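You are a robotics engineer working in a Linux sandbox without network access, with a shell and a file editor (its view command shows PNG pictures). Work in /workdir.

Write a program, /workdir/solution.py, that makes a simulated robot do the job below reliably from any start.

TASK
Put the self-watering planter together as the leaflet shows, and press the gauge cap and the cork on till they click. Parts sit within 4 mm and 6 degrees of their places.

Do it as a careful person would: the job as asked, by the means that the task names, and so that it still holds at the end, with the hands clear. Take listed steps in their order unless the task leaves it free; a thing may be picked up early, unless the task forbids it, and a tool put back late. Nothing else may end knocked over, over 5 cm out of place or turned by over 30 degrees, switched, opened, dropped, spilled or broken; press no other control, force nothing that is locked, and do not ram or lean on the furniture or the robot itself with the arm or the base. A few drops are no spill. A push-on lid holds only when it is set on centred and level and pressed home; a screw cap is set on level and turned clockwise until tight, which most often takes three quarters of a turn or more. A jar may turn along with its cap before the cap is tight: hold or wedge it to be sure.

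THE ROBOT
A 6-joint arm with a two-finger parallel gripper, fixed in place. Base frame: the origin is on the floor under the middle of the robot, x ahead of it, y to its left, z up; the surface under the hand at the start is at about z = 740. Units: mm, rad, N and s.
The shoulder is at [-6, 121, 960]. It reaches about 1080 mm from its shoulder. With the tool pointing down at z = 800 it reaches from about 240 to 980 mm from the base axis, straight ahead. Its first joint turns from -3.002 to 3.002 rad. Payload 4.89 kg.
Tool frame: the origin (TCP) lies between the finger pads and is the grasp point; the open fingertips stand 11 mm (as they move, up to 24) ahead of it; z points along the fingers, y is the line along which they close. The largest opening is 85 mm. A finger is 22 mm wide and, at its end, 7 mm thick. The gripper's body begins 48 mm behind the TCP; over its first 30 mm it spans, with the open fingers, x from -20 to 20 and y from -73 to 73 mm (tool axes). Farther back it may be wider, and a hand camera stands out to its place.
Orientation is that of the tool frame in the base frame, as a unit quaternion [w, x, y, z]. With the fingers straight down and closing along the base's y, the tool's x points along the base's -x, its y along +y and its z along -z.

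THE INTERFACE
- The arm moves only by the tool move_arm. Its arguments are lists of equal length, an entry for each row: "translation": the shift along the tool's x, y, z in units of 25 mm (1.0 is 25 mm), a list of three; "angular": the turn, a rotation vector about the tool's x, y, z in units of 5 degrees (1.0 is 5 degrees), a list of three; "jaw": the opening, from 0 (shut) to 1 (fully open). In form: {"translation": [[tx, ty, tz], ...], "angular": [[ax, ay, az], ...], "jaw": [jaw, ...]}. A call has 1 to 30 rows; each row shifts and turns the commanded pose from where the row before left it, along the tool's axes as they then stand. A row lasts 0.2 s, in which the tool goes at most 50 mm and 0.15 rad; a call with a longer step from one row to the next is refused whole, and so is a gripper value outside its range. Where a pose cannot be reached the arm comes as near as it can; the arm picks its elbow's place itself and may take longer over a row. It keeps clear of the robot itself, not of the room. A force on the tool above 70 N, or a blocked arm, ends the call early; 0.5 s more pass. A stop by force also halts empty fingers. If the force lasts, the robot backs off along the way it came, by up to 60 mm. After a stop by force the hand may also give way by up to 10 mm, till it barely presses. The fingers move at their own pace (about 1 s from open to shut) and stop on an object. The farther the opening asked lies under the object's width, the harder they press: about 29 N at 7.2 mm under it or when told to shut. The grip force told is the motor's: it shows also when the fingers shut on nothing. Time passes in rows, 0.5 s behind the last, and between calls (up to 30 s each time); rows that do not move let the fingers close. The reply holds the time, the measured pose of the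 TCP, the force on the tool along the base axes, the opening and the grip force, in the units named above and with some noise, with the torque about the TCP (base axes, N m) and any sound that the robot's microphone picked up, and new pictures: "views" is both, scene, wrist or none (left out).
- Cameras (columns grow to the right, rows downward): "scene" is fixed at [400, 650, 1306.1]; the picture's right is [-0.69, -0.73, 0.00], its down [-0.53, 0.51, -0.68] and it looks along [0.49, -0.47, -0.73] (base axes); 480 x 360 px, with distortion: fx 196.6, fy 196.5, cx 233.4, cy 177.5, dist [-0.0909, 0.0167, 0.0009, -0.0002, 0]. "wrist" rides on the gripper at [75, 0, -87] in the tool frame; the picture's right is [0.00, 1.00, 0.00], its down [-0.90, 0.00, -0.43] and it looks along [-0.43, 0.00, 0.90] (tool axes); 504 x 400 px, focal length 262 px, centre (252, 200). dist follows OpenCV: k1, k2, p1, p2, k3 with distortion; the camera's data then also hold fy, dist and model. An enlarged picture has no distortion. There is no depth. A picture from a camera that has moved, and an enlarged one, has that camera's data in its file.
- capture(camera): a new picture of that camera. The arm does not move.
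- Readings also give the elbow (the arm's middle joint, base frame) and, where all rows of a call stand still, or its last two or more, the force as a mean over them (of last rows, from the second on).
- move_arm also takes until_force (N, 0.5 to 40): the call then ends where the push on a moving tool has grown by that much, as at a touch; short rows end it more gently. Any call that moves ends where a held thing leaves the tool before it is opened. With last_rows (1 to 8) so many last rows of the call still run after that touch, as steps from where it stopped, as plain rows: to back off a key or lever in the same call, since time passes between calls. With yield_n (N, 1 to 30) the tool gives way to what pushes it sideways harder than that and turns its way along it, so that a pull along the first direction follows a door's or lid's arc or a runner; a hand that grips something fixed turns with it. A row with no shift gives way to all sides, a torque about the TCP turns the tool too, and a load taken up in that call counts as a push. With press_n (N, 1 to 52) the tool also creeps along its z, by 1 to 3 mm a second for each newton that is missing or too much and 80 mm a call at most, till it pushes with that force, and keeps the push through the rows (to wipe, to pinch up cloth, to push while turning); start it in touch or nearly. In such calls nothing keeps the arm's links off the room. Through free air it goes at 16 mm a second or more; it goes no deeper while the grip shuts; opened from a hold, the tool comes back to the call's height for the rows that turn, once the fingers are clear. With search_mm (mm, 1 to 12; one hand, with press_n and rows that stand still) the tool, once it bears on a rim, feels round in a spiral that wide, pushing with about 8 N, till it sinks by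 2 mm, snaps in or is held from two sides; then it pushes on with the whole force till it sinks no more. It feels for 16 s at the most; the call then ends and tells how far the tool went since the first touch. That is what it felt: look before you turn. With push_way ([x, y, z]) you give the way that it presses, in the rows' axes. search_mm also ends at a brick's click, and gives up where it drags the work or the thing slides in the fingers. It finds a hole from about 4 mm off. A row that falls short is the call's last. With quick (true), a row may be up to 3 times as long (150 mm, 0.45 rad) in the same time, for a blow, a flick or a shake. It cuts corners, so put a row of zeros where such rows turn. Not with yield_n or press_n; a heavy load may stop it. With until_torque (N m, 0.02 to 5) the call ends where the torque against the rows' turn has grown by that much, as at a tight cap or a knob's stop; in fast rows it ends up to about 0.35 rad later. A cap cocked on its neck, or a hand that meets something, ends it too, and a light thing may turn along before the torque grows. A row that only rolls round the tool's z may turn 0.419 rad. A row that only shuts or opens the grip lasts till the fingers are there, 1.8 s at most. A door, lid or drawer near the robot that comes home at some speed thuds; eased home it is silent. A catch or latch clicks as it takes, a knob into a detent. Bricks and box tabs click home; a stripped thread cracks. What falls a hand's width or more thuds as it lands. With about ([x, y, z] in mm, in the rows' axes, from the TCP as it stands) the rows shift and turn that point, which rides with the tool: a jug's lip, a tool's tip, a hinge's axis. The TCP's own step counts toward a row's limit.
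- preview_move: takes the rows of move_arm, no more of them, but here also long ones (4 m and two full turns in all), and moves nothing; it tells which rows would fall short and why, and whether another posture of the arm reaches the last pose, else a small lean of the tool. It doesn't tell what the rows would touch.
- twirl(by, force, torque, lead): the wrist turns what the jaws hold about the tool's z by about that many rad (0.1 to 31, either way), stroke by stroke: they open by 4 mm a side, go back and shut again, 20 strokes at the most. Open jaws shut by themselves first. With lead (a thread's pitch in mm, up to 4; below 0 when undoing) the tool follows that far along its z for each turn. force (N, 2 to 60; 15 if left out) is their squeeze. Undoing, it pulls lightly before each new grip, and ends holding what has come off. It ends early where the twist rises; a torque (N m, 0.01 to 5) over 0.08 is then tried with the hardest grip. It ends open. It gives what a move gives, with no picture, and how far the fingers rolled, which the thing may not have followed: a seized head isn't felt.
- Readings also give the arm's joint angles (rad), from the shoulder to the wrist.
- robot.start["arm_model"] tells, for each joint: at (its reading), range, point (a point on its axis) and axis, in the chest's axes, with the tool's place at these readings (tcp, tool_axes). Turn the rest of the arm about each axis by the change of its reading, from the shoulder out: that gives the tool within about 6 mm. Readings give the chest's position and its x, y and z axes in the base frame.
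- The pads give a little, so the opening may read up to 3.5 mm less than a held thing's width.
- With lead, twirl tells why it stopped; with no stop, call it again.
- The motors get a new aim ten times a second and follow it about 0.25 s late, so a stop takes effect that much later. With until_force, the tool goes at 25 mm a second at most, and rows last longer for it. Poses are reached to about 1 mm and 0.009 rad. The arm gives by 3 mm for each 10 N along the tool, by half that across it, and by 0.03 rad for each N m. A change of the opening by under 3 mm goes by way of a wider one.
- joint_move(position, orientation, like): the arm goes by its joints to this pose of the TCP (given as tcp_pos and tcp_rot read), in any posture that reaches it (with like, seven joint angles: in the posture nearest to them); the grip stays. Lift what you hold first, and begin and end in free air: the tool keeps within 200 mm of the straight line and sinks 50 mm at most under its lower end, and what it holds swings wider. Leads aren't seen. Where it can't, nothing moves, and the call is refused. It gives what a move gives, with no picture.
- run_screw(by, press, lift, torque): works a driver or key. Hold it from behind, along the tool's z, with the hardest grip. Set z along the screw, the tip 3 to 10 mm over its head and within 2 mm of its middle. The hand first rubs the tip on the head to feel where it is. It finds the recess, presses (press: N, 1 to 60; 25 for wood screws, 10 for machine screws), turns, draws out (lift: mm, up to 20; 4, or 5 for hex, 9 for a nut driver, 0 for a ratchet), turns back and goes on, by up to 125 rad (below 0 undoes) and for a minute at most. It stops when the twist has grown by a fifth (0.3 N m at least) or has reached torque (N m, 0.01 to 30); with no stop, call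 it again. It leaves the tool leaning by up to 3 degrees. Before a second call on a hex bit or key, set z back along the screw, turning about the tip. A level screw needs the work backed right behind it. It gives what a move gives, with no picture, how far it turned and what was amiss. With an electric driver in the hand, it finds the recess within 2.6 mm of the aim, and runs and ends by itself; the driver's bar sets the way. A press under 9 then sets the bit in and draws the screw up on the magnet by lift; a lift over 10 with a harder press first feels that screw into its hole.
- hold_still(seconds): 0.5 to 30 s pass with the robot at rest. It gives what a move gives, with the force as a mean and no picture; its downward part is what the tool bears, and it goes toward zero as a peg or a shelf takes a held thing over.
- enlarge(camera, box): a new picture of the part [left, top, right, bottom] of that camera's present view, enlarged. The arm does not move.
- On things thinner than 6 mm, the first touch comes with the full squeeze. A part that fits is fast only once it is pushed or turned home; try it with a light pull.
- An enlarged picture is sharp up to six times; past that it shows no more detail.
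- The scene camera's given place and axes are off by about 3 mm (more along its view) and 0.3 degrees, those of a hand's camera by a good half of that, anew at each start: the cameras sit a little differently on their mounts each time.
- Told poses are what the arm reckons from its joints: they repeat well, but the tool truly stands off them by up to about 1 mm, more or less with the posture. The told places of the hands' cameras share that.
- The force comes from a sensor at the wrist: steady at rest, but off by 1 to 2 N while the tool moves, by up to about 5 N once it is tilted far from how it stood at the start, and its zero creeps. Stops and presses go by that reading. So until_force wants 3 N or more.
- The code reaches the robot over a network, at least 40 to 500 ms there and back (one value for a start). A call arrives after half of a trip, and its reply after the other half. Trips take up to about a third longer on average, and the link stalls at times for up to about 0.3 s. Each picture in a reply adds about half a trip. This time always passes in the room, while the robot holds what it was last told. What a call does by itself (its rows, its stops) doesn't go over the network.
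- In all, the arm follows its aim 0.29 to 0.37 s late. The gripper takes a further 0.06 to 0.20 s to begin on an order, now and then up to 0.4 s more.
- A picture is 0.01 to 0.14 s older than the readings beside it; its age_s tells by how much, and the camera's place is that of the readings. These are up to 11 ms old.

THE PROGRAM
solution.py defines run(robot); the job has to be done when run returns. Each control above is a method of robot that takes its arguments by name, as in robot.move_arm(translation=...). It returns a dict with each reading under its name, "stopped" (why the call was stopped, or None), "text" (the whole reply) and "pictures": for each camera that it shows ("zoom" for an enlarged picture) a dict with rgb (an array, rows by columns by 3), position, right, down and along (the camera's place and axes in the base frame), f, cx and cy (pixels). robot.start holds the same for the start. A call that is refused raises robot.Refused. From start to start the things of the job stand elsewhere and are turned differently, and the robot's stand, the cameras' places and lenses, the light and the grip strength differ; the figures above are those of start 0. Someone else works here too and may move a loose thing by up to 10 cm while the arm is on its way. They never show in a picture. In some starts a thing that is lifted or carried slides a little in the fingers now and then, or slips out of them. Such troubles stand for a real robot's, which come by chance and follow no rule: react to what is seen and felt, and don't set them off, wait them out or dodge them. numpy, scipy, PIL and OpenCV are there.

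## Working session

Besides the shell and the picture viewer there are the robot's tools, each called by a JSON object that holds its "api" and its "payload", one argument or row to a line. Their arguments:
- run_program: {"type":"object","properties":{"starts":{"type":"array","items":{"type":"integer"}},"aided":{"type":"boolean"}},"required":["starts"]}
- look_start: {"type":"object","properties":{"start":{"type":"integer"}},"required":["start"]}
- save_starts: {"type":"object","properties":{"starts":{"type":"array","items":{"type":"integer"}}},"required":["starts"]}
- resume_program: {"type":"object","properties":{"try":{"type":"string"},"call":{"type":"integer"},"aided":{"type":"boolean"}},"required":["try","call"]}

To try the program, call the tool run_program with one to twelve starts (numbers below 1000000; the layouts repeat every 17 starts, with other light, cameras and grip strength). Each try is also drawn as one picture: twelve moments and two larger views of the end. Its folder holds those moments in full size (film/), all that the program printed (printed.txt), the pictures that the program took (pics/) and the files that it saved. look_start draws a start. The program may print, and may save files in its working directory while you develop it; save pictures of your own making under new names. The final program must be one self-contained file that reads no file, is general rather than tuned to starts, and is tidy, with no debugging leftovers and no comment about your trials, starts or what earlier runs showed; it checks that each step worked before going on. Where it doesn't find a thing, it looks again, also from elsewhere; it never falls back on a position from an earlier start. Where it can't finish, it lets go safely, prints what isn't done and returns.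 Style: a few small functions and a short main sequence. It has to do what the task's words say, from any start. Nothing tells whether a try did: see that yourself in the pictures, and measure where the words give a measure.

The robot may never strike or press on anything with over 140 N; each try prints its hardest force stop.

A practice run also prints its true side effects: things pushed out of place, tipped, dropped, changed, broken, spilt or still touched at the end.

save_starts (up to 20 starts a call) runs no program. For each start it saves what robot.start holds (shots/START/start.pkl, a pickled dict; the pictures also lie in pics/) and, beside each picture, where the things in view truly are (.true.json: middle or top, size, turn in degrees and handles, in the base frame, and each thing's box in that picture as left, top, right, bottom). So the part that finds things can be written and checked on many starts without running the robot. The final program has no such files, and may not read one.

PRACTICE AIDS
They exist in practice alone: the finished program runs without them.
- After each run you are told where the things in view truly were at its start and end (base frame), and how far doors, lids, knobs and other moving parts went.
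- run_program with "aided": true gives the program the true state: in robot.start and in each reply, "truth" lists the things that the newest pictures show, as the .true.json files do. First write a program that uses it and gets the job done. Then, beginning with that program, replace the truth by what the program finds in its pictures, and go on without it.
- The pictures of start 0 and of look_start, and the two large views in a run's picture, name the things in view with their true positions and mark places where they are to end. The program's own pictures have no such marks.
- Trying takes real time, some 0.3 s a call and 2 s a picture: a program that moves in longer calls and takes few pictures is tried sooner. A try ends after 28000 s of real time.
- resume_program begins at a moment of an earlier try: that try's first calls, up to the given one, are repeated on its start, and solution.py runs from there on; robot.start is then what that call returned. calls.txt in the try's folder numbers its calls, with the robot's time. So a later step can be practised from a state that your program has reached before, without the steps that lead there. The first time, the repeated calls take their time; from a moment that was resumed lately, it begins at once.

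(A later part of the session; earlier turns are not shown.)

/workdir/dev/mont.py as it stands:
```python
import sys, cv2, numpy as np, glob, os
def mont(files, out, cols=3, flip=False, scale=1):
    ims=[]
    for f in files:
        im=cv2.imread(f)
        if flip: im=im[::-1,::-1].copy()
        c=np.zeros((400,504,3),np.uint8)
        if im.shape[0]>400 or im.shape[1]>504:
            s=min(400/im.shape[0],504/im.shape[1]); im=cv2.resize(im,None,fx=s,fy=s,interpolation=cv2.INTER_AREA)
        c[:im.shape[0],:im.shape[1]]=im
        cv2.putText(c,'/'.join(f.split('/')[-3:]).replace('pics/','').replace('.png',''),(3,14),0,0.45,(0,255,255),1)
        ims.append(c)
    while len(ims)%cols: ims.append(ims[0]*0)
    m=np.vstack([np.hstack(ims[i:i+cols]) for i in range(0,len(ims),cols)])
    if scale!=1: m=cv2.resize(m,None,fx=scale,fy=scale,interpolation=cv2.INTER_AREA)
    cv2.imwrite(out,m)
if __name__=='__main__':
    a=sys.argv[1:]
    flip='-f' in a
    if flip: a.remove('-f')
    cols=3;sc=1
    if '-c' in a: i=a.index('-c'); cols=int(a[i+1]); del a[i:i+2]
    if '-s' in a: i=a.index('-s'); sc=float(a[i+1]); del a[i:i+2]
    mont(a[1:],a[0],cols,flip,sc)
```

```bash
cd /workdir; cat src/b_see.py; cat dev/lib.py dev/truth.py dev/base.py /tmp/d.py
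```

```text
# ---------------------------------------------------------------- pictures

class View:
    """A hand camera picture, with its place, its colours against the table's, and the fingers masked."""

    def __init__(self, picture, tool, width, mount):
        self.told = shift(*picture["position"])
        axes = np.stack([picture["right"], picture["down"], picture["along"]], 1)
        self.told[:3, :3] = Rotation.from_matrix(axes).as_matrix()
        self.camera = self.told @ mount
        self.f, self.centre = picture["f"], np.array([picture["cx"], picture["cy"]]) - 0.5
        rgb = cv2.GaussianBlur(picture["rgb"].astype(np.float32), (0, 0), 0.7)
        self.size = np.array(rgb.shape[1::-1])
        self.tones = np.log(rgb + 15)
        self.free = np.ones(rgb.shape[:2], np.uint8)
        for box in finger_boxes(width):
            self.mask(self.free, apply(tool, box_points(np.add(box, [[-1], [1]]), 200)))
        red, green, blue = np.log(rgb + 4).transpose(2, 0, 1)
        colour = np.dstack([(red + green + blue) / 3, red - green, green - blue])
        grey = (np.hypot(colour[..., 1] - 0.03, colour[..., 2] - 0.12) < 0.15) & (self.free > 0)
        self.colour = colour - (np.median(colour[grey], 0) if grey.any() else 0)

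    def mask(self, image, points):
        hull = cv2.convexHull(np.clip(self.pixels(points), -9000, 9000).astype(np.int32))
        cv2.fillConvexPoly(image, hull, 0)
        cv2.polylines(image, [hull], True, 0, 3)

    def pixels(self, points, camera=None):
        local = apply(inv(self.camera if camera is None else camera), points)
        return self.centre + self.f * local[..., :2] / np.maximum(local[..., 2:], 5)

    def scale(self, pose):
        """Pixels per mm at that place."""
        return self.f / np.linalg.norm(place_of(pose) - place_of(self.camera))


def sample(image, pixels):
    return cv2.remap(image, pixels.astype(np.float32), None, cv2.INTER_LINEAR)


# ---------------------------------------------------------------- fitting a shape to the edges in a picture

def visible_edges(view, name, pose, others):
    """Points and tangents, in the part's frame, of the edges that the view should show."""
    eye = apply(inv(pose), place_of(view.camera))
    pieces = [piece for lathe in SHAPES[name] if lathe.sharp
              for piece in (*lathe.rims(eye), *lathe.flanks(eye))]
    points, tangents = (np.vstack(column) for column in zip(*pieces))
    world = apply(pose, points)
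    shown = sample(view.free, view.pixels(world)[None])[0] > 0
    rays = place_of(view.camera) - world
    steps = np.cumsum(np.linspace(1, 9, 28))[:, None, None]
    sight = world + steps * rays / np.linalg.norm(rays, axis=1)[:, None]
    for other, other_pose in {**others, name: pose}.items():
        if other not in CLEAR and distance(other, other_pose, sight[::4, ::4]).min() < 25:
            grow = -0.4 if other == name else 0.7
            shown &= ~solid(other, apply(inv(other_pose), sight), grow).any(0)
    return points[shown], tangents[shown]


class Edges:
    """How strong an edge the picture has across each model edge point, within reach mm of it."""

    def __init__(self, view, name, pose, others, reach):
        self.view = view
        points, tangents = visible_edges(view, name, pose, others)
        pixels = view.pixels(apply(pose, points))
        along = view.pixels(apply(pose, points + 0.2 * tangents)) - pixels
        along /= np.linalg.norm(along, axis=1)[:, None] + 1e-9
        self.points, self.pixels, self.normals = points, pixels, along[:, ::-1] * [1, -1]
        self.scale = view.scale(pose)
        self.half = int(min(reach * self.scale, 150)) + 3
        self.strength = np.zeros((0, 2 * self.half + 1))
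        if len(points):
            across = pixels[:, None] + self.normals[:, None] * np.arange(-self.half - 1, self.half + 2)[:, None]
            lanes = np.linspace(-1, 1, 5) * np.clip(0.7 * self.scale, 1, 4)
            tones = np.array([sample(view.tones, across + lane * along[:, None]) for lane in lanes])
            slopes = tones[:, :, 2:] - tones[:, :, :-2]
            seen = cv2.erode(sample(view.free, across), np.ones((1, 5), np.uint8))[:, 1:-1]
            self.slope = np.linalg.norm(slopes.mean(0), axis=2) * seen
            clutter = np.linalg.norm(slopes.std(0), axis=2)
            peaks = self.slope >= cv2.dilate(self.slope, np.ones((1, 3), np.uint8))
            self.strength = peaks * self.slope ** 2 / (self.slope ** 2 + 3 * clutter ** 2 + 0.05 ** 2)

    def offsets(self, pose, camera=None):
        """How far, in pixels, the points lie across their edges at another pose."""
        moved = self.view.pixels(apply(pose, self.points), camera) - self.pixels
        return (moved * self.normals).sum(1)

    def support(self, offsets, slack):
        """For rows of offsets: the summed strength of the edges that lie within about slack mm."""
        spread = self.strength.copy()
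        width = max(slack * self.scale, 0.9)
        for k in range(1, min(int(2.5 * width) + 1, self.half)):
            faded = self.strength * np.exp(-0.5 * (k / width) ** 2)
            spread[:, k:] = np.maximum(spread[:, k:], faded[:, :-k])
            spread[:, :-k] = np.maximum(spread[:, :-k], faded[:, k:])
        columns = np.clip(np.rint(offsets).astype(int) + self.half, 0, 2 * self.half)
        return spread[np.arange(len(spread)), columns].sum(-1)

    def nearest(self, slack):
        """The offset of the nearest strong edge at each point, and a weight for it."""
        columns = np.arange(-self.half, self.half + 1)
        merit = self.strength * np.exp(-0.5 * (columns / max(slack * self.scale, 1.2)) ** 2)
        rows, best = np.arange(len(merit)), np.clip(merit.argmax(1), 1, 2 * self.half - 1)
        left, top, right = (self.slope[rows, best + k] for k in (-1, 0, 1))
        fraction = np.clip(0.5 * (right - left) / (2 * top - left - right + 1e-6), -0.5, 0.5)
        return columns[best] + fraction, np.sqrt(merit[rows, best])


def trace(views, name, pose, others, reach):
    edges = [Edges(view, name, pose, others, reach) for view in views]
    return [e for e in edges if len(e.points) >= 8]


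def varied(pose, frame, step):
    return frame @ nudge(step) @ inv(frame) @ pose


def match(views, name, pose, others, frame, spread):
    """The pose within the spread (shifts and turns in frame) that has the most edges under it."""
    rng = np.random.default_rng(0)
    spread = np.array(spread, float)
    points = corners(name, pose)
    sway = [np.linalg.norm(apply(varied(np.eye(4), frame, s), points) - points, axis=1).max()
            for s in np.diag(spread)]
    for share in (1, 0.35, 0.12):
        reach = share * np.linalg.norm(sway)
        trials = rng.uniform(-share, share, (2500, 6))
        trials[0] = 0
        total = -0.01 * np.linalg.norm(trials, axis=1)
        for edges in trace(views, name, pose, others, 1.3 * reach):
            rates = [edges.offsets(varied(pose, frame, 0.05 * s)) / 0.05 for s in np.diag(spread)]
            total += edges.support(trials @ np.array(rates), 0.025 * np.count_nonzero(spread) * reach)
        pose = varied(pose, frame, trials[total.argmax()] * spread)
    return pose


def polish(views, name, pose, others, frame, spread, mount_spread=(0,) * 6):
    """Least squares on the nearest edges; returns the pose and a correction of the camera's mount."""
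    scales = np.concatenate([spread, mount_spread]).astype(float)
    free, state = scales > 0, np.zeros(12)
    for slack in (0.7, 0.4, 0.3):
        found = [(e, *e.nearest(slack)) for e in trace(views, name, varied(pose, frame, state[:6]), others, 2)]

        def misfit(values):
            state[free] = values * scales[free]
            trial = varied(pose, frame, state[:6])
            gaps = [w * (e.offsets(trial, e.view.camera @ nudge(state[6:])) - offset) / max(0.12 * e.scale, 0.4)
                    for e, offset, w in found]
            return np.concatenate(gaps + [values])

        state[free] = scales[free] * least_squares(misfit, state[free] / scales[free], loss="soft_l1").x
    return varied(pose, frame, state[:6]), nudge(state[6:])


def agreement(views, name, pose, others):
    """The share of the model's visible edges that the pictures bear out."""
    found = trace(views, name, pose, others, 2)
    count = sum(len(e.points) for e in found)
    return sum(e.support(np.zeros(len(e.points)), 0.4) for e in found) / max(count, 40)


# ---------------------------------------------------------------- searching the table

# hue, its tolerance and the saturation of each coloured part, against the table's grey
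COLOURS = {"wick": (36, 14, 0.5), "orange": (40, 18, 0.4), "cover": (60, 16, 0.3), "holder": (54, 18, 0.25),
           "cork": (24, 22, 0.22), "float": (4, 16, 0.5), "green": (140, 35, 0.18),
           "blue": (-118, 28, 0.22), "cap": (-152, 30, 0.1)}
# how a part stands on the table, and the height of the slice by which it is recognised
STANDING = {"trough": 73, "cover": 16, "wick": 34, "holder": 34, "blue": 54, "orange": 54, "green": 54,
            "float": 104, "cork": 25, "tube": 78, "cap": 47}
LEAFLET = turn(roll=62) @ shift(y=148.5, z=3)
CELL = 2.0


def likeness(view, name):
    """How much each pixel looks like the part, from 0 to 1."""
    light, warm, yellow = view.colour.transpose(2, 0, 1)
    saturation = np.hypot(warm, yellow)
    if name in COLOURS:
        hue, tolerance, full = COLOURS[name]
        off = wrap(np.degrees(np.arctan2(yellow, warm)) - hue) / tolerance
        return np.clip(1.5 * saturation / full - 0.5, 0, 1) * np.exp(-0.5 * off ** 4)
    neutral = np.clip(2 - saturation / 0.12, 0, 1)
    if name == "table":
        return (saturation < 0.07) * (light > -0.9).astype(np.float32)
    if name == "tube":
        return neutral * np.clip(-light / 1.2, 0, 1)
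    return neutral * np.clip((light + 0.3) / 1.0, 0, 1)


def cells(area, level):
    (x0, y0), (x1, y1) = area
    xs, ys = np.meshgrid(np.arange(x0, x1, CELL), np.arange(y0, y1, CELL))
    return np.dstack([xs, ys, 0 * xs + TABLE + level])


def from_above(views, name, grid, others):
    """The views' mean likeness on a level grid, and where any of them sees it."""
    total = count = 0
    for view in views:
        free = view.free.copy()
        for other, pose in others.items():
            points = corners(other, pose)
            if other not in CLEAR and points[:, 2].max() > grid[0, 0, 2]:
                view.mask(free, np.maximum(points, [-np.inf, -np.inf, grid[0, 0, 2]]))
        pixels = view.pixels(grid)
        weight = sample(free, pixels) / (((grid - place_of(view.camera)) / 500) ** 2).sum(2) ** 2
        total, count = total + weight * sample(likeness(view, name), pixels), count + weight
    return (total / np.maximum(count, 1e-6)).astype(np.float32), (count > 0).astype(np.float32)


def table_outline(views, area):
    """The convex outline of the grey table top."""
    grid = cells(area, 0)
    grey = (from_above(views, "table", grid, {})[0] > 0.6).astype(np.uint8)
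    _, labels, stats, _ = cv2.connectedComponentsWithStats(cv2.erode(grey, np.ones((7, 7), np.uint8)))
    top = labels == 1 + stats[1:, cv2.CC_STAT_AREA].argmax()
    return cv2.convexHull(grid[top][:, :2].astype(np.float32))[:, 0]


def stencils(name, rest, level):
    """For each heading that matters: the part's slice and a band round it, as two masks."""
    half = int(np.abs(corners(name, rest)[:, :2]).max() * 1.1 / CELL) + 10
    grid = box_points(((-half * CELL,) * 2 + (level,), (half * CELL,) * 2 + (level,)), CELL)
    local = apply(inv(rest), grid.reshape(2 * half + 1, -1, 3))
    upright = lean_of(rest) < 1
    body = solid(name, local, 5 if name == "leaflet" else 0.5, filled=not upright or name == "tube").astype(np.uint8)
    gap = cv2.distanceTransform(1 - body, cv2.DIST_L2, 3) * CELL
    band = (gap > 2) & (gap < 12)
    if name == "leaflet":
        band &= local[..., 2] > -8
    round_part = upright and not SHAPES[name][0].core[0]
    for yaw in [0] if round_part else range(0, 360, 6):
        spin = cv2.getRotationMatrix2D((half, half), -yaw, 1)
        yield yaw, *(cv2.warpAffine(m.astype(np.float32) / m.sum(), spin, body.shape) for m in (body, band))


def candidates(views, name, rest, level, others, table, area, count):
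    """The poses in the area at which the part's slice stands out most, with that contrast."""
    grid = cells(area, level)
    xs, ys = grid[..., 0], grid[..., 1]
    image, seen = from_above(views, name, grid, others)
    seen *= cv2.fillConvexPoly(0 * seen, ((table - area[0]) / CELL).astype(np.int32), 1)
    image *= seen
    best, heading = np.full(xs.shape, -1.0), np.zeros(xs.shape)
    for yaw, body, band in stencils(name, rest, level):
        (inner, inner_seen), (outer, outer_seen) = (
            [cv2.filter2D(layer, -1, m, borderType=cv2.BORDER_CONSTANT) for layer in (image, seen)]
            for m in (body, band))
        contrast = (inner / (inner_seen + 0.01) - outer / (outer_seen + 0.01)) * np.minimum(inner_seen, 2 * outer_seen)
        heading[contrast > best] = yaw
        best = np.maximum(best, contrast)
    for _ in range(count):
        cell = np.unravel_index(best.argmax(), best.shape)
        yield shift(xs[cell], ys[cell], TABLE) @ turn(heading[cell]) @ rest, best[cell]
        best[np.hypot(xs - xs[cell], ys - ys[cell]) < 25] = -1


def recognise(views, name, others, table, area):
    """The pose of a part that stands in the area and how well it is borne out, or None."""
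    rest, level = (LEAFLET, 8) if name == "leaflet" else (np.eye(4), STANDING[name])
    rest = shift(z=6) if name == "float" else rest
    spin = 5 if SHAPES[name][0].core[0] else 0
    found = []
    for pose, contrast in candidates(views, name, rest, level, others, table, area, 4):
        if contrast > 0.08 and not clashes(name, pose, others):
            frame = shift(*place_of(pose))
            pose = match(views, name, pose, others, frame, (14, 14, 0, 0, 0, spin))
            pose, _ = polish(views, name, pose, others, frame, (3, 3, 0, 0, 0, spin))
            found.append((agreement(views, name, pose, others), contrast, pose))
    return sorted(found, key=lambda f: -f[0] * f[1] ** 0.5)


def clashes(name, pose, others):
    points = corners(name, pose)
    points = np.vstack([points, points.mean(0)])
    return any(distance(other, at, points).min() < -8 for other, at in others.items()
               if {name, other} != {"float", "holder"})


import json, glob, time, pickle, sys
exec(open('/workdir/src/a_parts.py').read()); exec(open('/workdir/src/b_see.py').read()); exec(open('/workdir/dev/truth.py').read())
np.set_printoptions(suppress=True,precision=2,linewidth=200)
CAM=np.eye(4); CAM[:3,:3]=Rotation.from_matrix(np.array([[0,1,0],[-.9032,0,-.4293],[-.4293,0,.9032]]).T).as_matrix(); CAM[:3,3]=[75,0,-86.5]
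def loadpic(f):
    p=json.load(open(f.replace('.png','.json'))); p['rgb']=cv2.imread(f)[:,:,::-1].copy(); return p
def mkview(p,width=85,mount=np.eye(4)):
    if isinstance(p,str): p=loadpic(p)
    c=shift(*p['position']); c[:3,:3]=Rotation.from_matrix(np.stack([p['right'],p['down'],p['along']],1)).as_matrix()
    v=View(p,c@inv(CAM),width,mount); v.rgb=p['rgb']; return v
def tpose(n,t):
    P=shift(t[0],t[1],746 if n=='float' else 740)@turn(t[2])
    return P@shift(y=-96)@LEAFLET if n=='leaflet' else P
def overlay(v,scene,names=None,sc=2,gam=.7):
    im=np.clip((v.rgb[:,:,::-1]/255.)**gam*255,0,255).astype(np.uint8); im[v.free==0,0]+=40
    im=cv2.resize(im,None,fx=sc,fy=sc,interpolation=cv2.INTER_CUBIC)
    for n in names or scene:
        P,_=visible_edges(v,n,scene[n],scene)
        for u,w in (v.pixels(apply(scene[n],P))+.5)*sc-.5:
            cv2.circle(im,(int(round(u)),int(round(w))),1,(0,255,0),-1)
    return im
import json, glob, numpy as np
LEAF={0:(1034,422,-86),1:(971,382,-90),2:(899,234,-88),3:(951,339,-104),4:(938,265,-95),5:(1032,420,-89),6:(879,317,-80),7:(939,205,-91),8:(911,434,-90),9:(960,379,-88),10:(1044,218,-87),11:(968,417,-90),12:(1033,414,-88),13:(969,363,-93),14:(1070,361,-97),15:(987,262,-86),16:(955,283,-90)}
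TRO={0:(770,300),1:(720,200),2:(670,150),3:(720,250),4:(670,250),5:(770,300),6:(670,150),7:(670,200),8:(670,300),9:(770,250),10:(770,200),11:(720,300),12:(770,300),13:(720,250),14:(820,200),15:(720,200),16:(670,200)}
SHORT={'clay wick':'wick','bamboo cover':'cover','green potted succulent':'green','orange potted succulent':'orange','blue potted succulent':'blue','gauge tube':'tube','red float':'float','gauge cap':'cap','filler cork':'cork','ceramic trough':'trough','gauge holder':'holder','planter leaflet':'leaflet'}
def truth(s):
    s%=17
    T={SHORT[t['name']]:(t['centre'][0],t['centre'][1],t['yaw']) for t in json.load(open(f'/workdir/shots/{s}/pics/000_scene.true.json'))['things']}
    T['leaflet']=LEAF[s]; T['trough']=(*TRO[s],-90)
    x,y,a=T['float']; T['holder']=(x-32*np.cos(np.radians(a)),y-32*np.sin(np.radians(a)),a)
    return T
def rundir(s): return f'/workdir/runs/{"006" if s<9 else "007"}_start{s}'
import numpy as np, cv2
from scipy.spatial.transform import Rotation as Rot

def q2R(q):
    return Rot.from_quat([q[1], q[2], q[3], q[0]]).as_matrix()
def R2q(R):
    x, y, z, w = Rot.from_matrix(R).as_quat()
    return [float(w), float(x), float(y), float(z)]
DOWN = np.diag([-1., 1., -1.])
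def Rz(a): return Rot.from_euler('z', a, degrees=True).as_matrix()
def Ry(a): return Rot.from_euler('y', a, degrees=True).as_matrix()
def Rx(a): return Rot.from_euler('x', a, degrees=True).as_matrix()

class Arm:
    def __init__(s, robot):
        s.r = robot; s.last = robot.start; s.jaw = 1.0
        s.sync()
    def sync(s):
        s.p = np.array(s.last['tcp_pos'], float); s.R = q2R(s.last['tcp_rot'])
    def go(s, p, R=None, jaw=None, step=40., astep=7., hold=0, **kw):
        s.sync()
        R = s.R if R is None else R
        p = np.array(p, float)
        if jaw is not None: s.jaw = jaw
        rv = Rot.from_matrix(s.R.T @ R).as_rotvec()
        n = max(1, int(np.ceil(max(np.linalg.norm(p - s.p) / step, np.degrees(np.linalg.norm(rv)) / astep))))
        T, A = [], []
        Rc = s.R.copy()
        for i in range(n):
            T.append((Rc.T @ (p - s.p) / n / 25).tolist()); A.append((np.degrees(rv) / n / 5).tolist())
            Rc = Rc @ Rot.from_rotvec(rv / n).as_matrix()
        for i in range(hold): T.append([0,0,0]); A.append([0,0,0])
        for i in range(0, len(T), 30):
            k = dict(kw)
            if i + 30 < len(T): k.pop('views', None)
            s.last = s.r.move_arm(translation=T[i:i+30], angular=A[i:i+30], jaw=[s.jaw]*len(T[i:i+30]), **k)
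            if s.last['stopped']: break
        if s.last['stopped']:
            print('stopped', s.last['stopped']); s.sync()
        else:
            s.p, s.R = p, R
        return s.last

CAM_T = np.array([75., 0, -87])
def cam_pose(target, dist, az, el):
    """tool pose so that the wrist camera looks at target from dist; el = angle from vertical, az = heading of the view"""
    tilt = el - 25.4
    R = Rz(az) @ Ry(-tilt) @ DOWN
    along = R @ np.array([-0.429, 0, 0.903])
    c = np.array(target) - along * dist
    return c - R @ CAM_T, R
def proj(pic, P):
    d = np.atleast_2d(P) - pic['position']
    z = d @ pic['along']
    return np.stack([pic['cx'] + pic['f'] * (d @ pic['right']) / z, pic['cy'] + pic['f'] * (d @ pic['down']) / z], -1)
def zoom_at(robot, pic, P, k):
    u, v = proj(pic, P)[0]
    w, h = 252 / k, 200 / k
    u = np.clip(u, w, 504 - w); v = np.clip(v, h, 400 - h)
    return robot.enlarge(camera='wrist', box=[int(u - w), int(v - h), int(u + w), int(v + h)])
exec(open('/workdir/dev/lib.py').read())
names=['trough','leaflet','cover','wick','holder','blue','orange','green','float','cork','tube','cap']
print(names)
for s in range(int(sys.argv[1]),int(sys.argv[2])):
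    T=truth(s); t0=time.time()
    views=[mkview(f) for f in sorted(glob.glob(rundir(s)+'/pics/*wrist.png'))[1:5]]
    area=np.array(((280,-400),(1150,850))); table=table_outline(views,area); scene={}; line=''; ims=[]
    for n in names:
        F=recognise(views,n,scene,table,area)
        if not F: line+=' NONE:'+n; continue
        a,c,p=F[0]; scene[n]=p; tp=tpose(n,T[n]); e=np.linalg.norm(p[:2,3]-tp[:2,3]); ea=abs(wrap(yaw_of(p)-T[n][2]))
        if n!='cover': ea=min(ea,180-ea)
        o=[f for f in F[1:] if np.linalg.norm(f[2][:2,3]-p[:2,3])>20]
        line+=' %s%d:%d/%d(%s)'%('!!'+n if e>7 or (SHAPES[n][0].core[0] and ea>3) else '',e,a*100,c*100,'%d/%d'%(o[0][0]*100,o[0][1]*100) if o else '')
    print(s,int(time.time()-t0),line,flush=True)
    g=cells(area,0); im=np.dstack([from_above(views,n,g,{})[0] for n in ('table','leaflet','leaflet')])*255; im=im.astype(np.uint8)
    cv2.polylines(im,[((table-area[0])/CELL).astype(np.int32)],True,(0,0,255),2); cv2.imwrite(f'/tmp/t{s}.png',im)
```

```bash
cd /workdir; cat solution.py; cat runs/008_start4/printed.txt | head -80; ls runs/008_start4 runs/008_start4/pics; head -40 runs/008_start4/calls.txt
```

```text
import numpy as np, cv2
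from scipy.spatial.transform import Rotation as Rot

def q2R(q):
    return Rot.from_quat([q[1], q[2], q[3], q[0]]).as_matrix()
def R2q(R):
    x, y, z, w = Rot.from_matrix(R).as_quat()
    return [float(w), float(x), float(y), float(z)]
DOWN = np.diag([-1., 1., -1.])
def Rz(a): return Rot.from_euler('z', a, degrees=True).as_matrix()
def Ry(a): return Rot.from_euler('y', a, degrees=True).as_matrix()
def Rx(a): return Rot.from_euler('x', a, degrees=True).as_matrix()

class Arm:
    def __init__(s, robot):
        s.r = robot; s.last = robot.start; s.jaw = 1.0
        s.sync()
    def sync(s):
        s.p = np.array(s.last['tcp_pos'], float); s.R = q2R(s.last['tcp_rot'])
    def go(s, p, R=None, jaw=None, step=40., astep=7., hold=0, **kw):
        s.sync()
        R = s.R if R is None else R
        p = np.array(p, float)
        if jaw is not None: s.jaw = jaw
        rv = Rot.from_matrix(s.R.T @ R).as_rotvec()
        n = max(1, int(np.ceil(max(np.linalg.norm(p - s.p) / step, np.degrees(np.linalg.norm(rv)) / astep))))
        T, A = [], []
        Rc = s.R.copy()
        for i in range(n):
            T.append((Rc.T @ (p - s.p) / n / 25).tolist()); A.append((np.degrees(rv) / n / 5).tolist())
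            Rc = Rc @ Rot.from_rotvec(rv / n).as_matrix()
        for i in range(hold): T.append([0,0,0]); A.append([0,0,0])
        for i in range(0, len(T), 30):
            k = dict(kw)
            if i + 30 < len(T): k.pop('views', None)
            s.last = s.r.move_arm(translation=T[i:i+30], angular=A[i:i+30], jaw=[s.jaw]*len(T[i:i+30]), **k)
            if s.last['stopped']: break
        if s.last['stopped']:
            print('stopped', s.last['stopped']); s.sync()
        else:
            s.p, s.R = p, R
        return s.last

CAM_T = np.array([75., 0, -87])
def cam_pose(target, dist, az, el):
    """tool pose so that the wrist camera looks at target from dist; el = angle from vertical, az = heading of the view"""
    tilt = el - 25.4
    R = Rz(az) @ Ry(-tilt) @ DOWN
    along = R @ np.array([-0.429, 0, 0.903])
    c = np.array(target) - along * dist
    return c - R @ CAM_T, R
def proj(pic, P):
    d = np.atleast_2d(P) - pic['position']
    z = d @ pic['along']
    return np.stack([pic['cx'] + pic['f'] * (d @ pic['right']) / z, pic['cy'] + pic['f'] * (d @ pic['down']) / z], -1)
def zoom_at(robot, pic, P, k):
    u, v = proj(pic, P)[0]
    w, h = 252 / k, 200 / k
    u = np.clip(u, w, 504 - w); v = np.clip(v, h, 400 - h)
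    return robot.enlarge(camera='wrist', box=[int(u - w), int(v - h), int(u + w), int(v + h)])
def tip(w): return np.interp(w, [0, 30, 56, 85], [24, 23, 19.5, 11])
def run(robot):
    a = Arm(robot)
    T = {t['name'].split()[-1 if 'pott' not in t['name'] else 0]: t for t in robot.start['truth']}
    tx, ty = 670, 250
    def show(tag, r):
        extra = [l for l in r['text'].split('\n') if l.split(':')[0] not in ('clock','tcp_pos','tcp_rot','wrist_force','torque','width','grip_force','joint angles','elbow','chest position','chest axes',"joints allow a turn about the tool's z of")]
        print(tag, r['tcp_pos'], r['wrist_force'], r['width'], r['grip_force'], extra)
    def do(name, off, yaw, w, wopen, ztip, X, yaw2, zseat, press=0):
        t = T[name]; c = np.array(t['centre']) + Rz(t['yaw']) @ [off, 0, 0]
        z = 740 + ztip - tip(w)
        a.go([a.p[0], a.p[1], 990])
        a.go([c[0], c[1], 990], Rz(yaw) @ DOWN, jaw=wopen / 85)
        a.go([c[0], c[1], z + 50], hold=2)
        a.go([c[0], c[1], z], step=5, until_force=8)
        show(name + ' grip', a.go([c[0], c[1], z], jaw=0, hold=1))
        a.go([c[0], c[1], z + 50], step=10)
        show('  up', a.go([c[0], c[1], 990], hold=3, views='wrist'))
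        a.go([tx, ty - X, 990], Rz(yaw2) @ DOWN, step=30)
        zs = z + zseat
        a.go([tx, ty - X, zs + {'tube': 75, 'float': 95, 'wick': 20, 'cover': 20}.get(name, 45)], hold=2, views='wrist')
        r = a.go([tx, ty - X, zs - 4], step=3, until_force=5); show('  seat %.1f' % zs, r)
        if press:
            r = robot.move_arm(translation=[[0,0,0]]*10, angular=[[0,0,0]]*10, jaw=[0]*10, press_n=press, search_mm=3); a.last = r; show('  press', r); print(list(r))
        a.sync()
        show('  open', a.go(a.p, jaw=(r['width'] + 7) / 85, hold=2))
        r = a.go(a.p + [0, 0, 100], step=15, hold=2, views='wrist')
        print('  ', [(t['centre'], t['yaw'], t['tilt'], t['foot_top_z']) for t in r['truth'] if name in t['name']])
    do('wick', 0, 28, 30, 50, 27, -40, 90, 6)
    do('cover', -6, -62 + 90, 22, 45, 6, -6, 0, 67)
    do('green', 0, 0, 57, 75, 45, -108, 90, 45)
    do('orange', 0, -40, 57, 75, 43, -40, 90, 45)
    do('blue', 0, 0, 57, 75, 43, 28, 90, 45)
    do('tube', 0, 70, 31, 50, 72, 128, 90, 16)
    do('float', 0, 0, 13, 35, 104, 128, 90, 10)
    do('cap', 0, 30, 31, 50, 22, 128, 90, 104, 25)
    do('cork', 0, 0, 32, 50, 16, 83, 90, 90, 25)
stopped stopped in row 10: the force on the tool changed by as much as was asked; the commanded pose now lies on the row's line, as far along as the tool got
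wick grip [649.9, 524.3, 763.8] [-3.2, -3.7, 39.0] 30.0 34.3 []
  up [649.1, 524.2, 990.5] [-0.2, 0.0, -2.8] 30.0 33.8 ['mean force: [-0.34, -0.11, -2.14]']
stopped stopped in row 7: the force on the tool passed its limit at 70 N (the readings are from after the stop); the commanded pose is now the measured one
stopped stopped in row 3: the force on the tool changed by as much as was asked; the commanded pose now lies on the row's line, as far along as the tool got
  seat 750.0 [670.9, 290.8, 794.9] [-2.0, 0.0, -1.7] 30.0 33.6 ['stops so far: 1, the hardest at 70 N', "stopped in row 3: the force on the tool changed by as much as was asked; the commanded pose now lies on the row's line, as far along as the tool got"]
  open [671.4, 290.7, 796.2] [-0.4, 0.8, 2.8] 37.6 0.6 ['mean force: [-1.18, 0.39, 1.61]', 'stops so far: 1, the hardest at 70 N']
   [([671.0, 289.0, 765.0], 90.0, 0, [747.0, 784.0])]
stopped stopped in row 4: the force on the tool changed by as much as was asked; the commanded pose now lies on the row's line, as far along as the tool got
stopped stopped in row 2: the force on the tool passed its limit at 96 N (the readings are from after the stop); the commanded pose is now the measured one
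cover grip [436.3, 192.3, 763.4] [-1.2, -1.7, 10.8] 32.7 5.6 ['stops so far: 2, the hardest at 96 N', 'stopped in row 2: the force on the tool passed its limit at 96 N (the readings are from after the stop); the commanded pose is now the measured one']
  up [434.5, 191.7, 989.8] [-0.8, 0.0, -1.6] 21.3 34.7 ['mean force: [-0.8, 0.04, -1.32]', 'stops so far: 2, the hardest at 96 N']
stopped stopped in row 3: the force on the tool changed by as much as was asked; the commanded pose now lies on the row's line, as far along as the tool got
  seat 789.7 [671.9, 255.2, 820.3] [0.1, 0.1, -1.8] 20.5 34.7 ['stops so far: 2, the hardest at 96 N', "stopped in row 3: the force on the tool changed by as much as was asked; the commanded pose now lies on the row's line, as far along as the tool got"]
  open [670.8, 254.7, 821.5] [-0.1, 0.3, 0.2] 28.1 0.1 ['mean force: [0.03, 0.19, -0.34]', 'stops so far: 2, the hardest at 96 N']
   [([672.0, 249.0, 827.0], -90.0, 0, [809.0, 845.0])]
stopped stopped in row 5: the force on the tool changed by as much as was asked; the commanded pose now lies on the row's line, as far along as the tool got
stopped stopped in row 2: the force on the tool passed its limit at 84 N (the readings are from after the stop); the commanded pose is now the measured one
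green grip [644.4, 3.7, 802.2] [-1.1, 0.6, 5.7] 60.4 0.0 ['stops so far: 3, the hardest at 96 N', 'stopped in row 2: the force on the tool passed its limit at 84 N (the readings are from after the stop); the commanded pose is now the measured one']
  up [638.8, 4.0, 990.1] [-0.1, 0.3, -1.4] 56.2 33.1 ['mean force: [-0.36, 0.3, -1.06]', 'stops so far: 3, the hardest at 96 N']
stopped stopped in row 4: the force on the tool changed by as much as was asked; the commanded pose now lies on the row's line, as far along as the tool got
  seat 810.8 [671.3, 359.3, 850.1] [0.0, 3.7, 0.2] 56.2 33.9 ['stops so far: 3, the hardest at 96 N', "stopped in row 4: the force on the tool changed by as much as was asked; the commanded pose now lies on the row's line, as far along as the tool got"]
  open [670.5, 357.3, 850.7] [0.1, 0.7, 0.3] 63.5 0.1 ['mean force: [-0.11, 1.11, 0.37]', 'stops so far: 3, the hardest at 96 N']
   [([671.0, 356.0, 840.0], -38.0, 0, [785.0, 895.0])]
stopped stopped in row 11: the force on the tool changed by as much as was asked; the commanded pose now lies on the row's line, as far along as the tool got
orange grip [630.9, -142.9, 775.0] [-4.6, 1.5, 23.8] 55.5 33.8 ['stops so far: 3, the hardest at 96 N']
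  up [630.5, -142.4, 989.8] [-0.1, 0.5, -1.6] 55.5 33.7 ['mean force: [-0.47, 0.71, -0.98]', 'stops so far: 3, the hardest at 96 N']
stopped stopped in row 5: the force on the tool changed by as much as was asked; the commanded pose now lies on the row's line, as far along as the tool got
  seat 808.8 [670.4, 290.3, 847.3] [0.0, 0.6, 0.3] 55.5 34.6 ['stops so far: 3, the hardest at 96 N', "stopped in row 5: the force on the tool changed by as much as was asked; the commanded pose now lies on the row's line, as far along as the tool got"]
  open [670.4, 290.3, 847.3] [-0.4, 0.3, -0.1] 62.3 0.0 ['mean force: [-0.22, 0.43, 0.29]', 'stops so far: 3, the hardest at 96 N']
   [([671.0, 290.0, 827.0], 56.0, 0, [785.0, 868.0])]
stopped stopped in row 7: the force on the tool changed by as much as was asked; the commanded pose now lies on the row's line, as far along as the tool got
blue grip [725.2, -112.6, 790.3] [-3.8, 5.2, 55.1] 55.9 34.3 ['stops so far: 3, the hardest at 96 N']
  up [721.4, -110.6, 986.1] [-0.3, 0.5, -1.3] 55.9 34.1 ['mean force: [-0.62, 0.83, -0.85]', 'stops so far: 3, the hardest at 96 N']
stopped stopped in row 5: the force on the tool changed by as much as was asked; the commanded pose now lies on the row's line, as far along as the tool got
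  seat 808.8 [670.7, 223.3, 847.4] [0.2, 3.4, 1.0] 55.9 34.5 ['stops so far: 3, the hardest at 96 N', "stopped in row 5: the force on the tool changed by as much as was asked; the commanded pose now lies on the row's line, as far along as the tool got"]
  open [670.2, 221.6, 847.3] [-0.3, 0.6, 0.2] 62.7 0.0 ['mean force: [-0.27, 0.94, 0.32]', 'stops so far: 3, the hardest at 96 N']
   [([671.0, 220.0, 834.0], 168.0, 0, [785.0, 884.0])]
stopped stopped in row 10: the force on the tool changed by as much as was asked; the commanded pose now lies on the row's line, as far along as the tool got
tube grip [758.1, 328.6, 804.8] [-10.2, 3.2, 31.7] 29.3 34.5 ['stops so far: 3, the hardest at 96 N']
  up [759.4, 327.2, 989.7] [-0.6, -0.1, -0.4] 29.3 34.7 ['mean force: [-0.78, 0.12, -0.05]', 'stops so far: 3, the hardest at 96 N']
stopped stopped in row 13: the force on the tool changed by as much as was asked; the commanded pose now lies on the row's line, as far along as the tool got
  seat 805.1 [670.3, 121.6, 850.8] [-0.7, 0.8, 1.1] 29.3 34.5 ['stops so far: 3, the hardest at 96 N', "stopped in row 13: the force on the tool changed by as much as was asked; the commanded pose now lies on the row's line, as far along as the tool got"]
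  open [670.3, 121.6, 850.9] [-0.6, 0.2, 0.7] 36.1 0.0 ['mean force: [-0.44, 0.34, 0.57]', 'stops so far: 3, the hardest at 96 N']
   [([671.0, 121.0, 805.0], -122.0, 0, [757.0, 853.0])]
float grip [764.7, 15.8, 820.0] [-0.6, 0.4, -0.1] 10.3 33.9 ['stops so far: 3, the hardest at 96 N']
  up [765.3, 16.7, 990.1] [-0.3, 0.5, -0.1] 10.3 32.7 ['mean force: [-0.56, 0.49, 0.08]', 'stops so far: 3, the hardest at 96 N']
stopped stopped in row 20: the force on the tool changed by as much as was asked; the commanded pose now lies on the row's line, as far along as the tool got
  seat 830.4 [670.5, 121.5, 877.4] [-0.3, 0.3, 0.7] 10.3 32.6 ['stops so far: 3, the hardest at 96 N', "stopped in row 20: the force on the tool changed by as much as was asked; the commanded pose now lies on the row's line, as far along as the tool got"]
  open [669.3, 122.1, 877.3] [-0.4, -0.1, 0.3] 17.5 0.1 ['mean force: [-0.31, -0.11, 0.35]', 'stops so far: 3, the hardest at 96 N']
   [([670.0, 122.0, 818.0], -4.0, 0, [761.0, 875.0])]
stopped stopped in row 9: the force on the tool changed by as much as was asked; the commanded pose now lies on the row's line, as far along as the tool got
cap grip [768.5, 420.3, 763.8] [-9.4, -5.7, 46.1] 30.4 33.8 ['stops so far: 3, the hardest at 96 N']
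  up [766.3, 420.1, 990.1] [-0.3, 0.2, -0.2] 30.4 32.5 ['mean force: [-0.42, 0.27, 0.19]', 'stops so far: 3, the hardest at 96 N']
stopped stopped in row 7: the force on the tool changed by as much as was asked; the commanded pose now lies on the row's line, as far along as the tool got
  seat 843.1 [670.6, 122.1, 876.1] [0.0, 0.4, 0.3] 30.4 32.7 ['stops so far: 3, the hardest at 96 N', "stopped in row 7: the force on the tool changed by as much as was asked; the commanded pose now lies on the row's line, as far along as the tool got"]
  press [671.2, 122.1, 868.3] [0.0, 0.6, 1.8] 30.4 32.9 ['mean force: [-0.84, 1.12, 9.36]', 'the tool went since the first touch: [0.4, 0.0, -7.6]', 'heard: snap', 'stops so far: 3, the hardest at 96 N', 'stopped in row 10: it sank and bears again, or is held from two sides; the commanded pose is now the measured one']
['stopped', 'text', 'clock', 'tcp_pos', 'tcp_rot', 'wrist_force', 'mean force', 'torque', 'width', 'grip_force', 'joint angles', 'elbow', "joints allow a turn about the tool's z of", 'the tool went since the first touch', 'chest position', 'chest axes', 'heard', 'stops so far', 'stopped in row 10', 'truth', 'pictures']
  open [671.1, 121.9, 867.3] [-0.3, 0.5, 0.3] 37.2 0.2 ['mean force: [-0.19, 0.33, 0.28]', 'stops so far: 3, the hardest at 96 N']
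   [([671.0, 120.0, 871.0], 51.0, 0, [845.0, 896.0])]
stopped stopped in row 7: the force on the tool changed by as much as was asked; the commanded pose now lies on the row's line, as far along as the tool got
stopped stopped in row 2: the force on the tool passed its limit at 70 N (the readings are from after the stop); the commanded pose is now the measured one
cork grip [456.8, 553.5, 763.8] [-1.6, 0.7, 5.5] 31.2 34.4 ['stops so far: 4, the hardest at 96 N', 'stopped in row 2: the force on the tool passed its limit at 70 N (the readings are from after the stop); the commanded pose is now the measured one']
  up [453.7, 553.4, 990.1] [0.2, 0.3, -0.3] 31.2 34.4 ['mean force: [-0.18, 0.19, 0.11]', 'stops so far: 4, the hardest at 96 N']
stopped stopped in row 3: the force on the tool changed by as much as was asked; the commanded pose now lies on the row's line, as far along as the tool got
  seat 823.3 [670.4, 168.0, 868.8] [-0.1, 0.3, 0.8] 31.2 34.4 ['stops so far: 4, the hardest at 96 N', "stopped in row 3: the force on the tool changed by as much as was asked; the commanded pose now lies on the row's line, as far along as the tool got"]
  press [670.1, 165.4, 868.6] [2.2, 1.0, 6.6] 31.2 34.3 ['mean force: [-0.42, 0.1, 8.11]', 'the tool went since the first touch: [-0.2, -2.5, -0.1]', 'stops so far: 4, the hardest at 96 N']
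['stopped', 'text', 'clock', 'tcp_pos', 'tcp_rot', 'wrist_force', 'mean force', 'torque', 'width', 'grip_force', 'joint angles', 'elbow', "joints allow a turn about the tool's z of", 'the tool went since the first touch', 'chest position', 'chest axes', 'stops so far', 'truth', 'pictures']
  open [670.0, 165.3, 868.5] [-0.1, 0.2, 0.3] 38.8 0.1 ['mean force: [0.07, 0.64, 1.08]', 'stops so far: 4, the hardest at 96 N']
   [([671.0, 169.0, 854.0], -177.0, 11, [836.0, 872.0])]
runs/008_start4:
calls.txt
film
film.png
pics
printed.txt
solution.py

runs/008_start4/pics:
000_scene.json
000_scene.png
000_wrist.json
000_wrist.png
009_wrist.json
009_wrist.png
012_wrist.json
012_wrist.png
016_wrist.json
016_wrist.png
025_wrist.json
025_wrist.png
028_wrist.json
028_wrist.png
032_wrist.json
032_wrist.png
041_wrist.json
041_wrist.png
044_wrist.json
044_wrist.png
048_wrist.json
048_wrist.png
057_wrist.json
057_wrist.png
060_wrist.json
060_wrist.png
064_wrist.json
064_wrist.png
073_wrist.json
073_wrist.png
076_wrist.json
076_wrist.png
080_wrist.json
080_wrist.png
089_wrist.json
089_wrist.png
091_wrist.json
091_wrist.png
095_wrist.json
095_wrist.png
103_wrist.json
103_wrist.png
106_wrist.json
106_wrist.png
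110_wrist.json
110_wrist.png
118_wrist.json
118_wrist.png
121_wrist.json
121_wrist.png
125_wrist.json
125_wrist.png
134_wrist.json
134_wrist.png
136_wrist.json
136_wrist.png
141_wrist.json
141_wrist.png
1 1.1 s move_arm
2 3.6 s move_arm
3 5.9 s move_arm
4 8.6 s move_arm
5 11.0 s move_arm
6 12.6 s move_arm
7 15.3 s move_arm
8 18.0 s move_arm
9 20.2 s move_arm
10 21.7 s move_arm
11 23.3 s move_arm
12 26.0 s move_arm
13 27.5 s move_arm
14 30.2 s move_arm
15 32.6 s move_arm
16 34.3 s move_arm
17 35.9 s move_arm
18 37.1 s move_arm
19 39.8 s move_arm
20 42.5 s move_arm
21 44.8 s move_arm
22 46.2 s move_arm
23 47.9 s move_arm
24 50.5 s move_arm
25 52.0 s move_arm
26 54.2 s move_arm
27 56.5 s move_arm
28 58.2 s move_arm
29 59.8 s move_arm
30 61.7 s move_arm
31 64.2 s move_arm
32 67.9 s move_arm
33 70.0 s move_arm
34 71.8 s move_arm
35 73.6 s move_arm
36 76.3 s move_arm
37 77.5 s move_arm
38 82.2 s move_arm
39 84.5 s move_arm
40 87.3 s move_arm
```

View /workdir/start0/pics/000_scene.png

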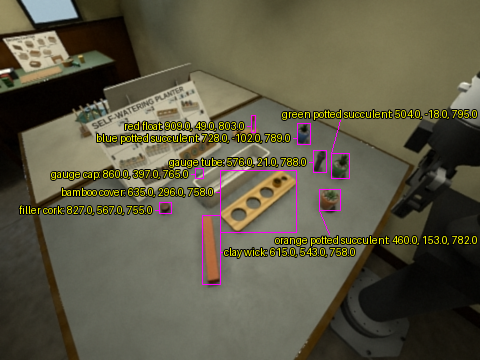

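View /workdir/dev/leaf.png

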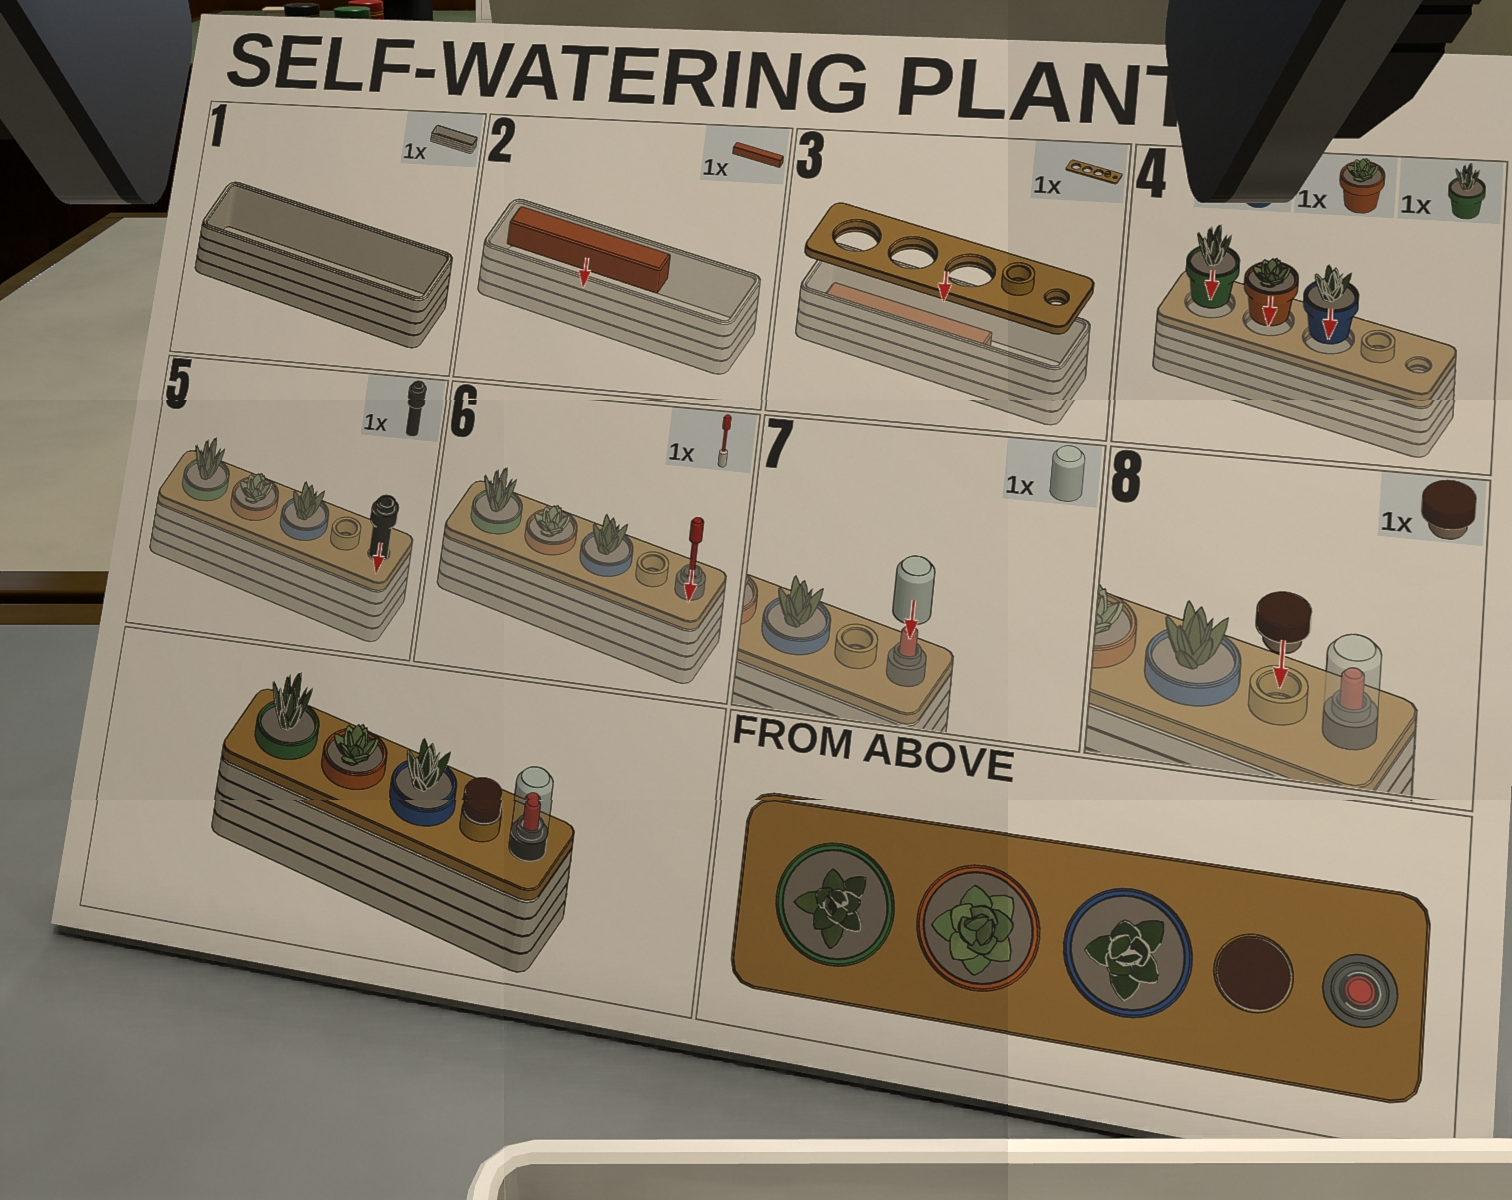

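```bash
cd /workdir; P=runs/008_start4/pics; python3 dev/mont.py -c 4 -s 0.9 /tmp/m.png $P/012_wrist.png $P/028_wrist.png $P/044_wrist.png $P/076_wrist.png $P/091_wrist.png $P/106_wrist.png $P/121_wrist.png $P/136_wrist.png
```

```text
(no output)
```

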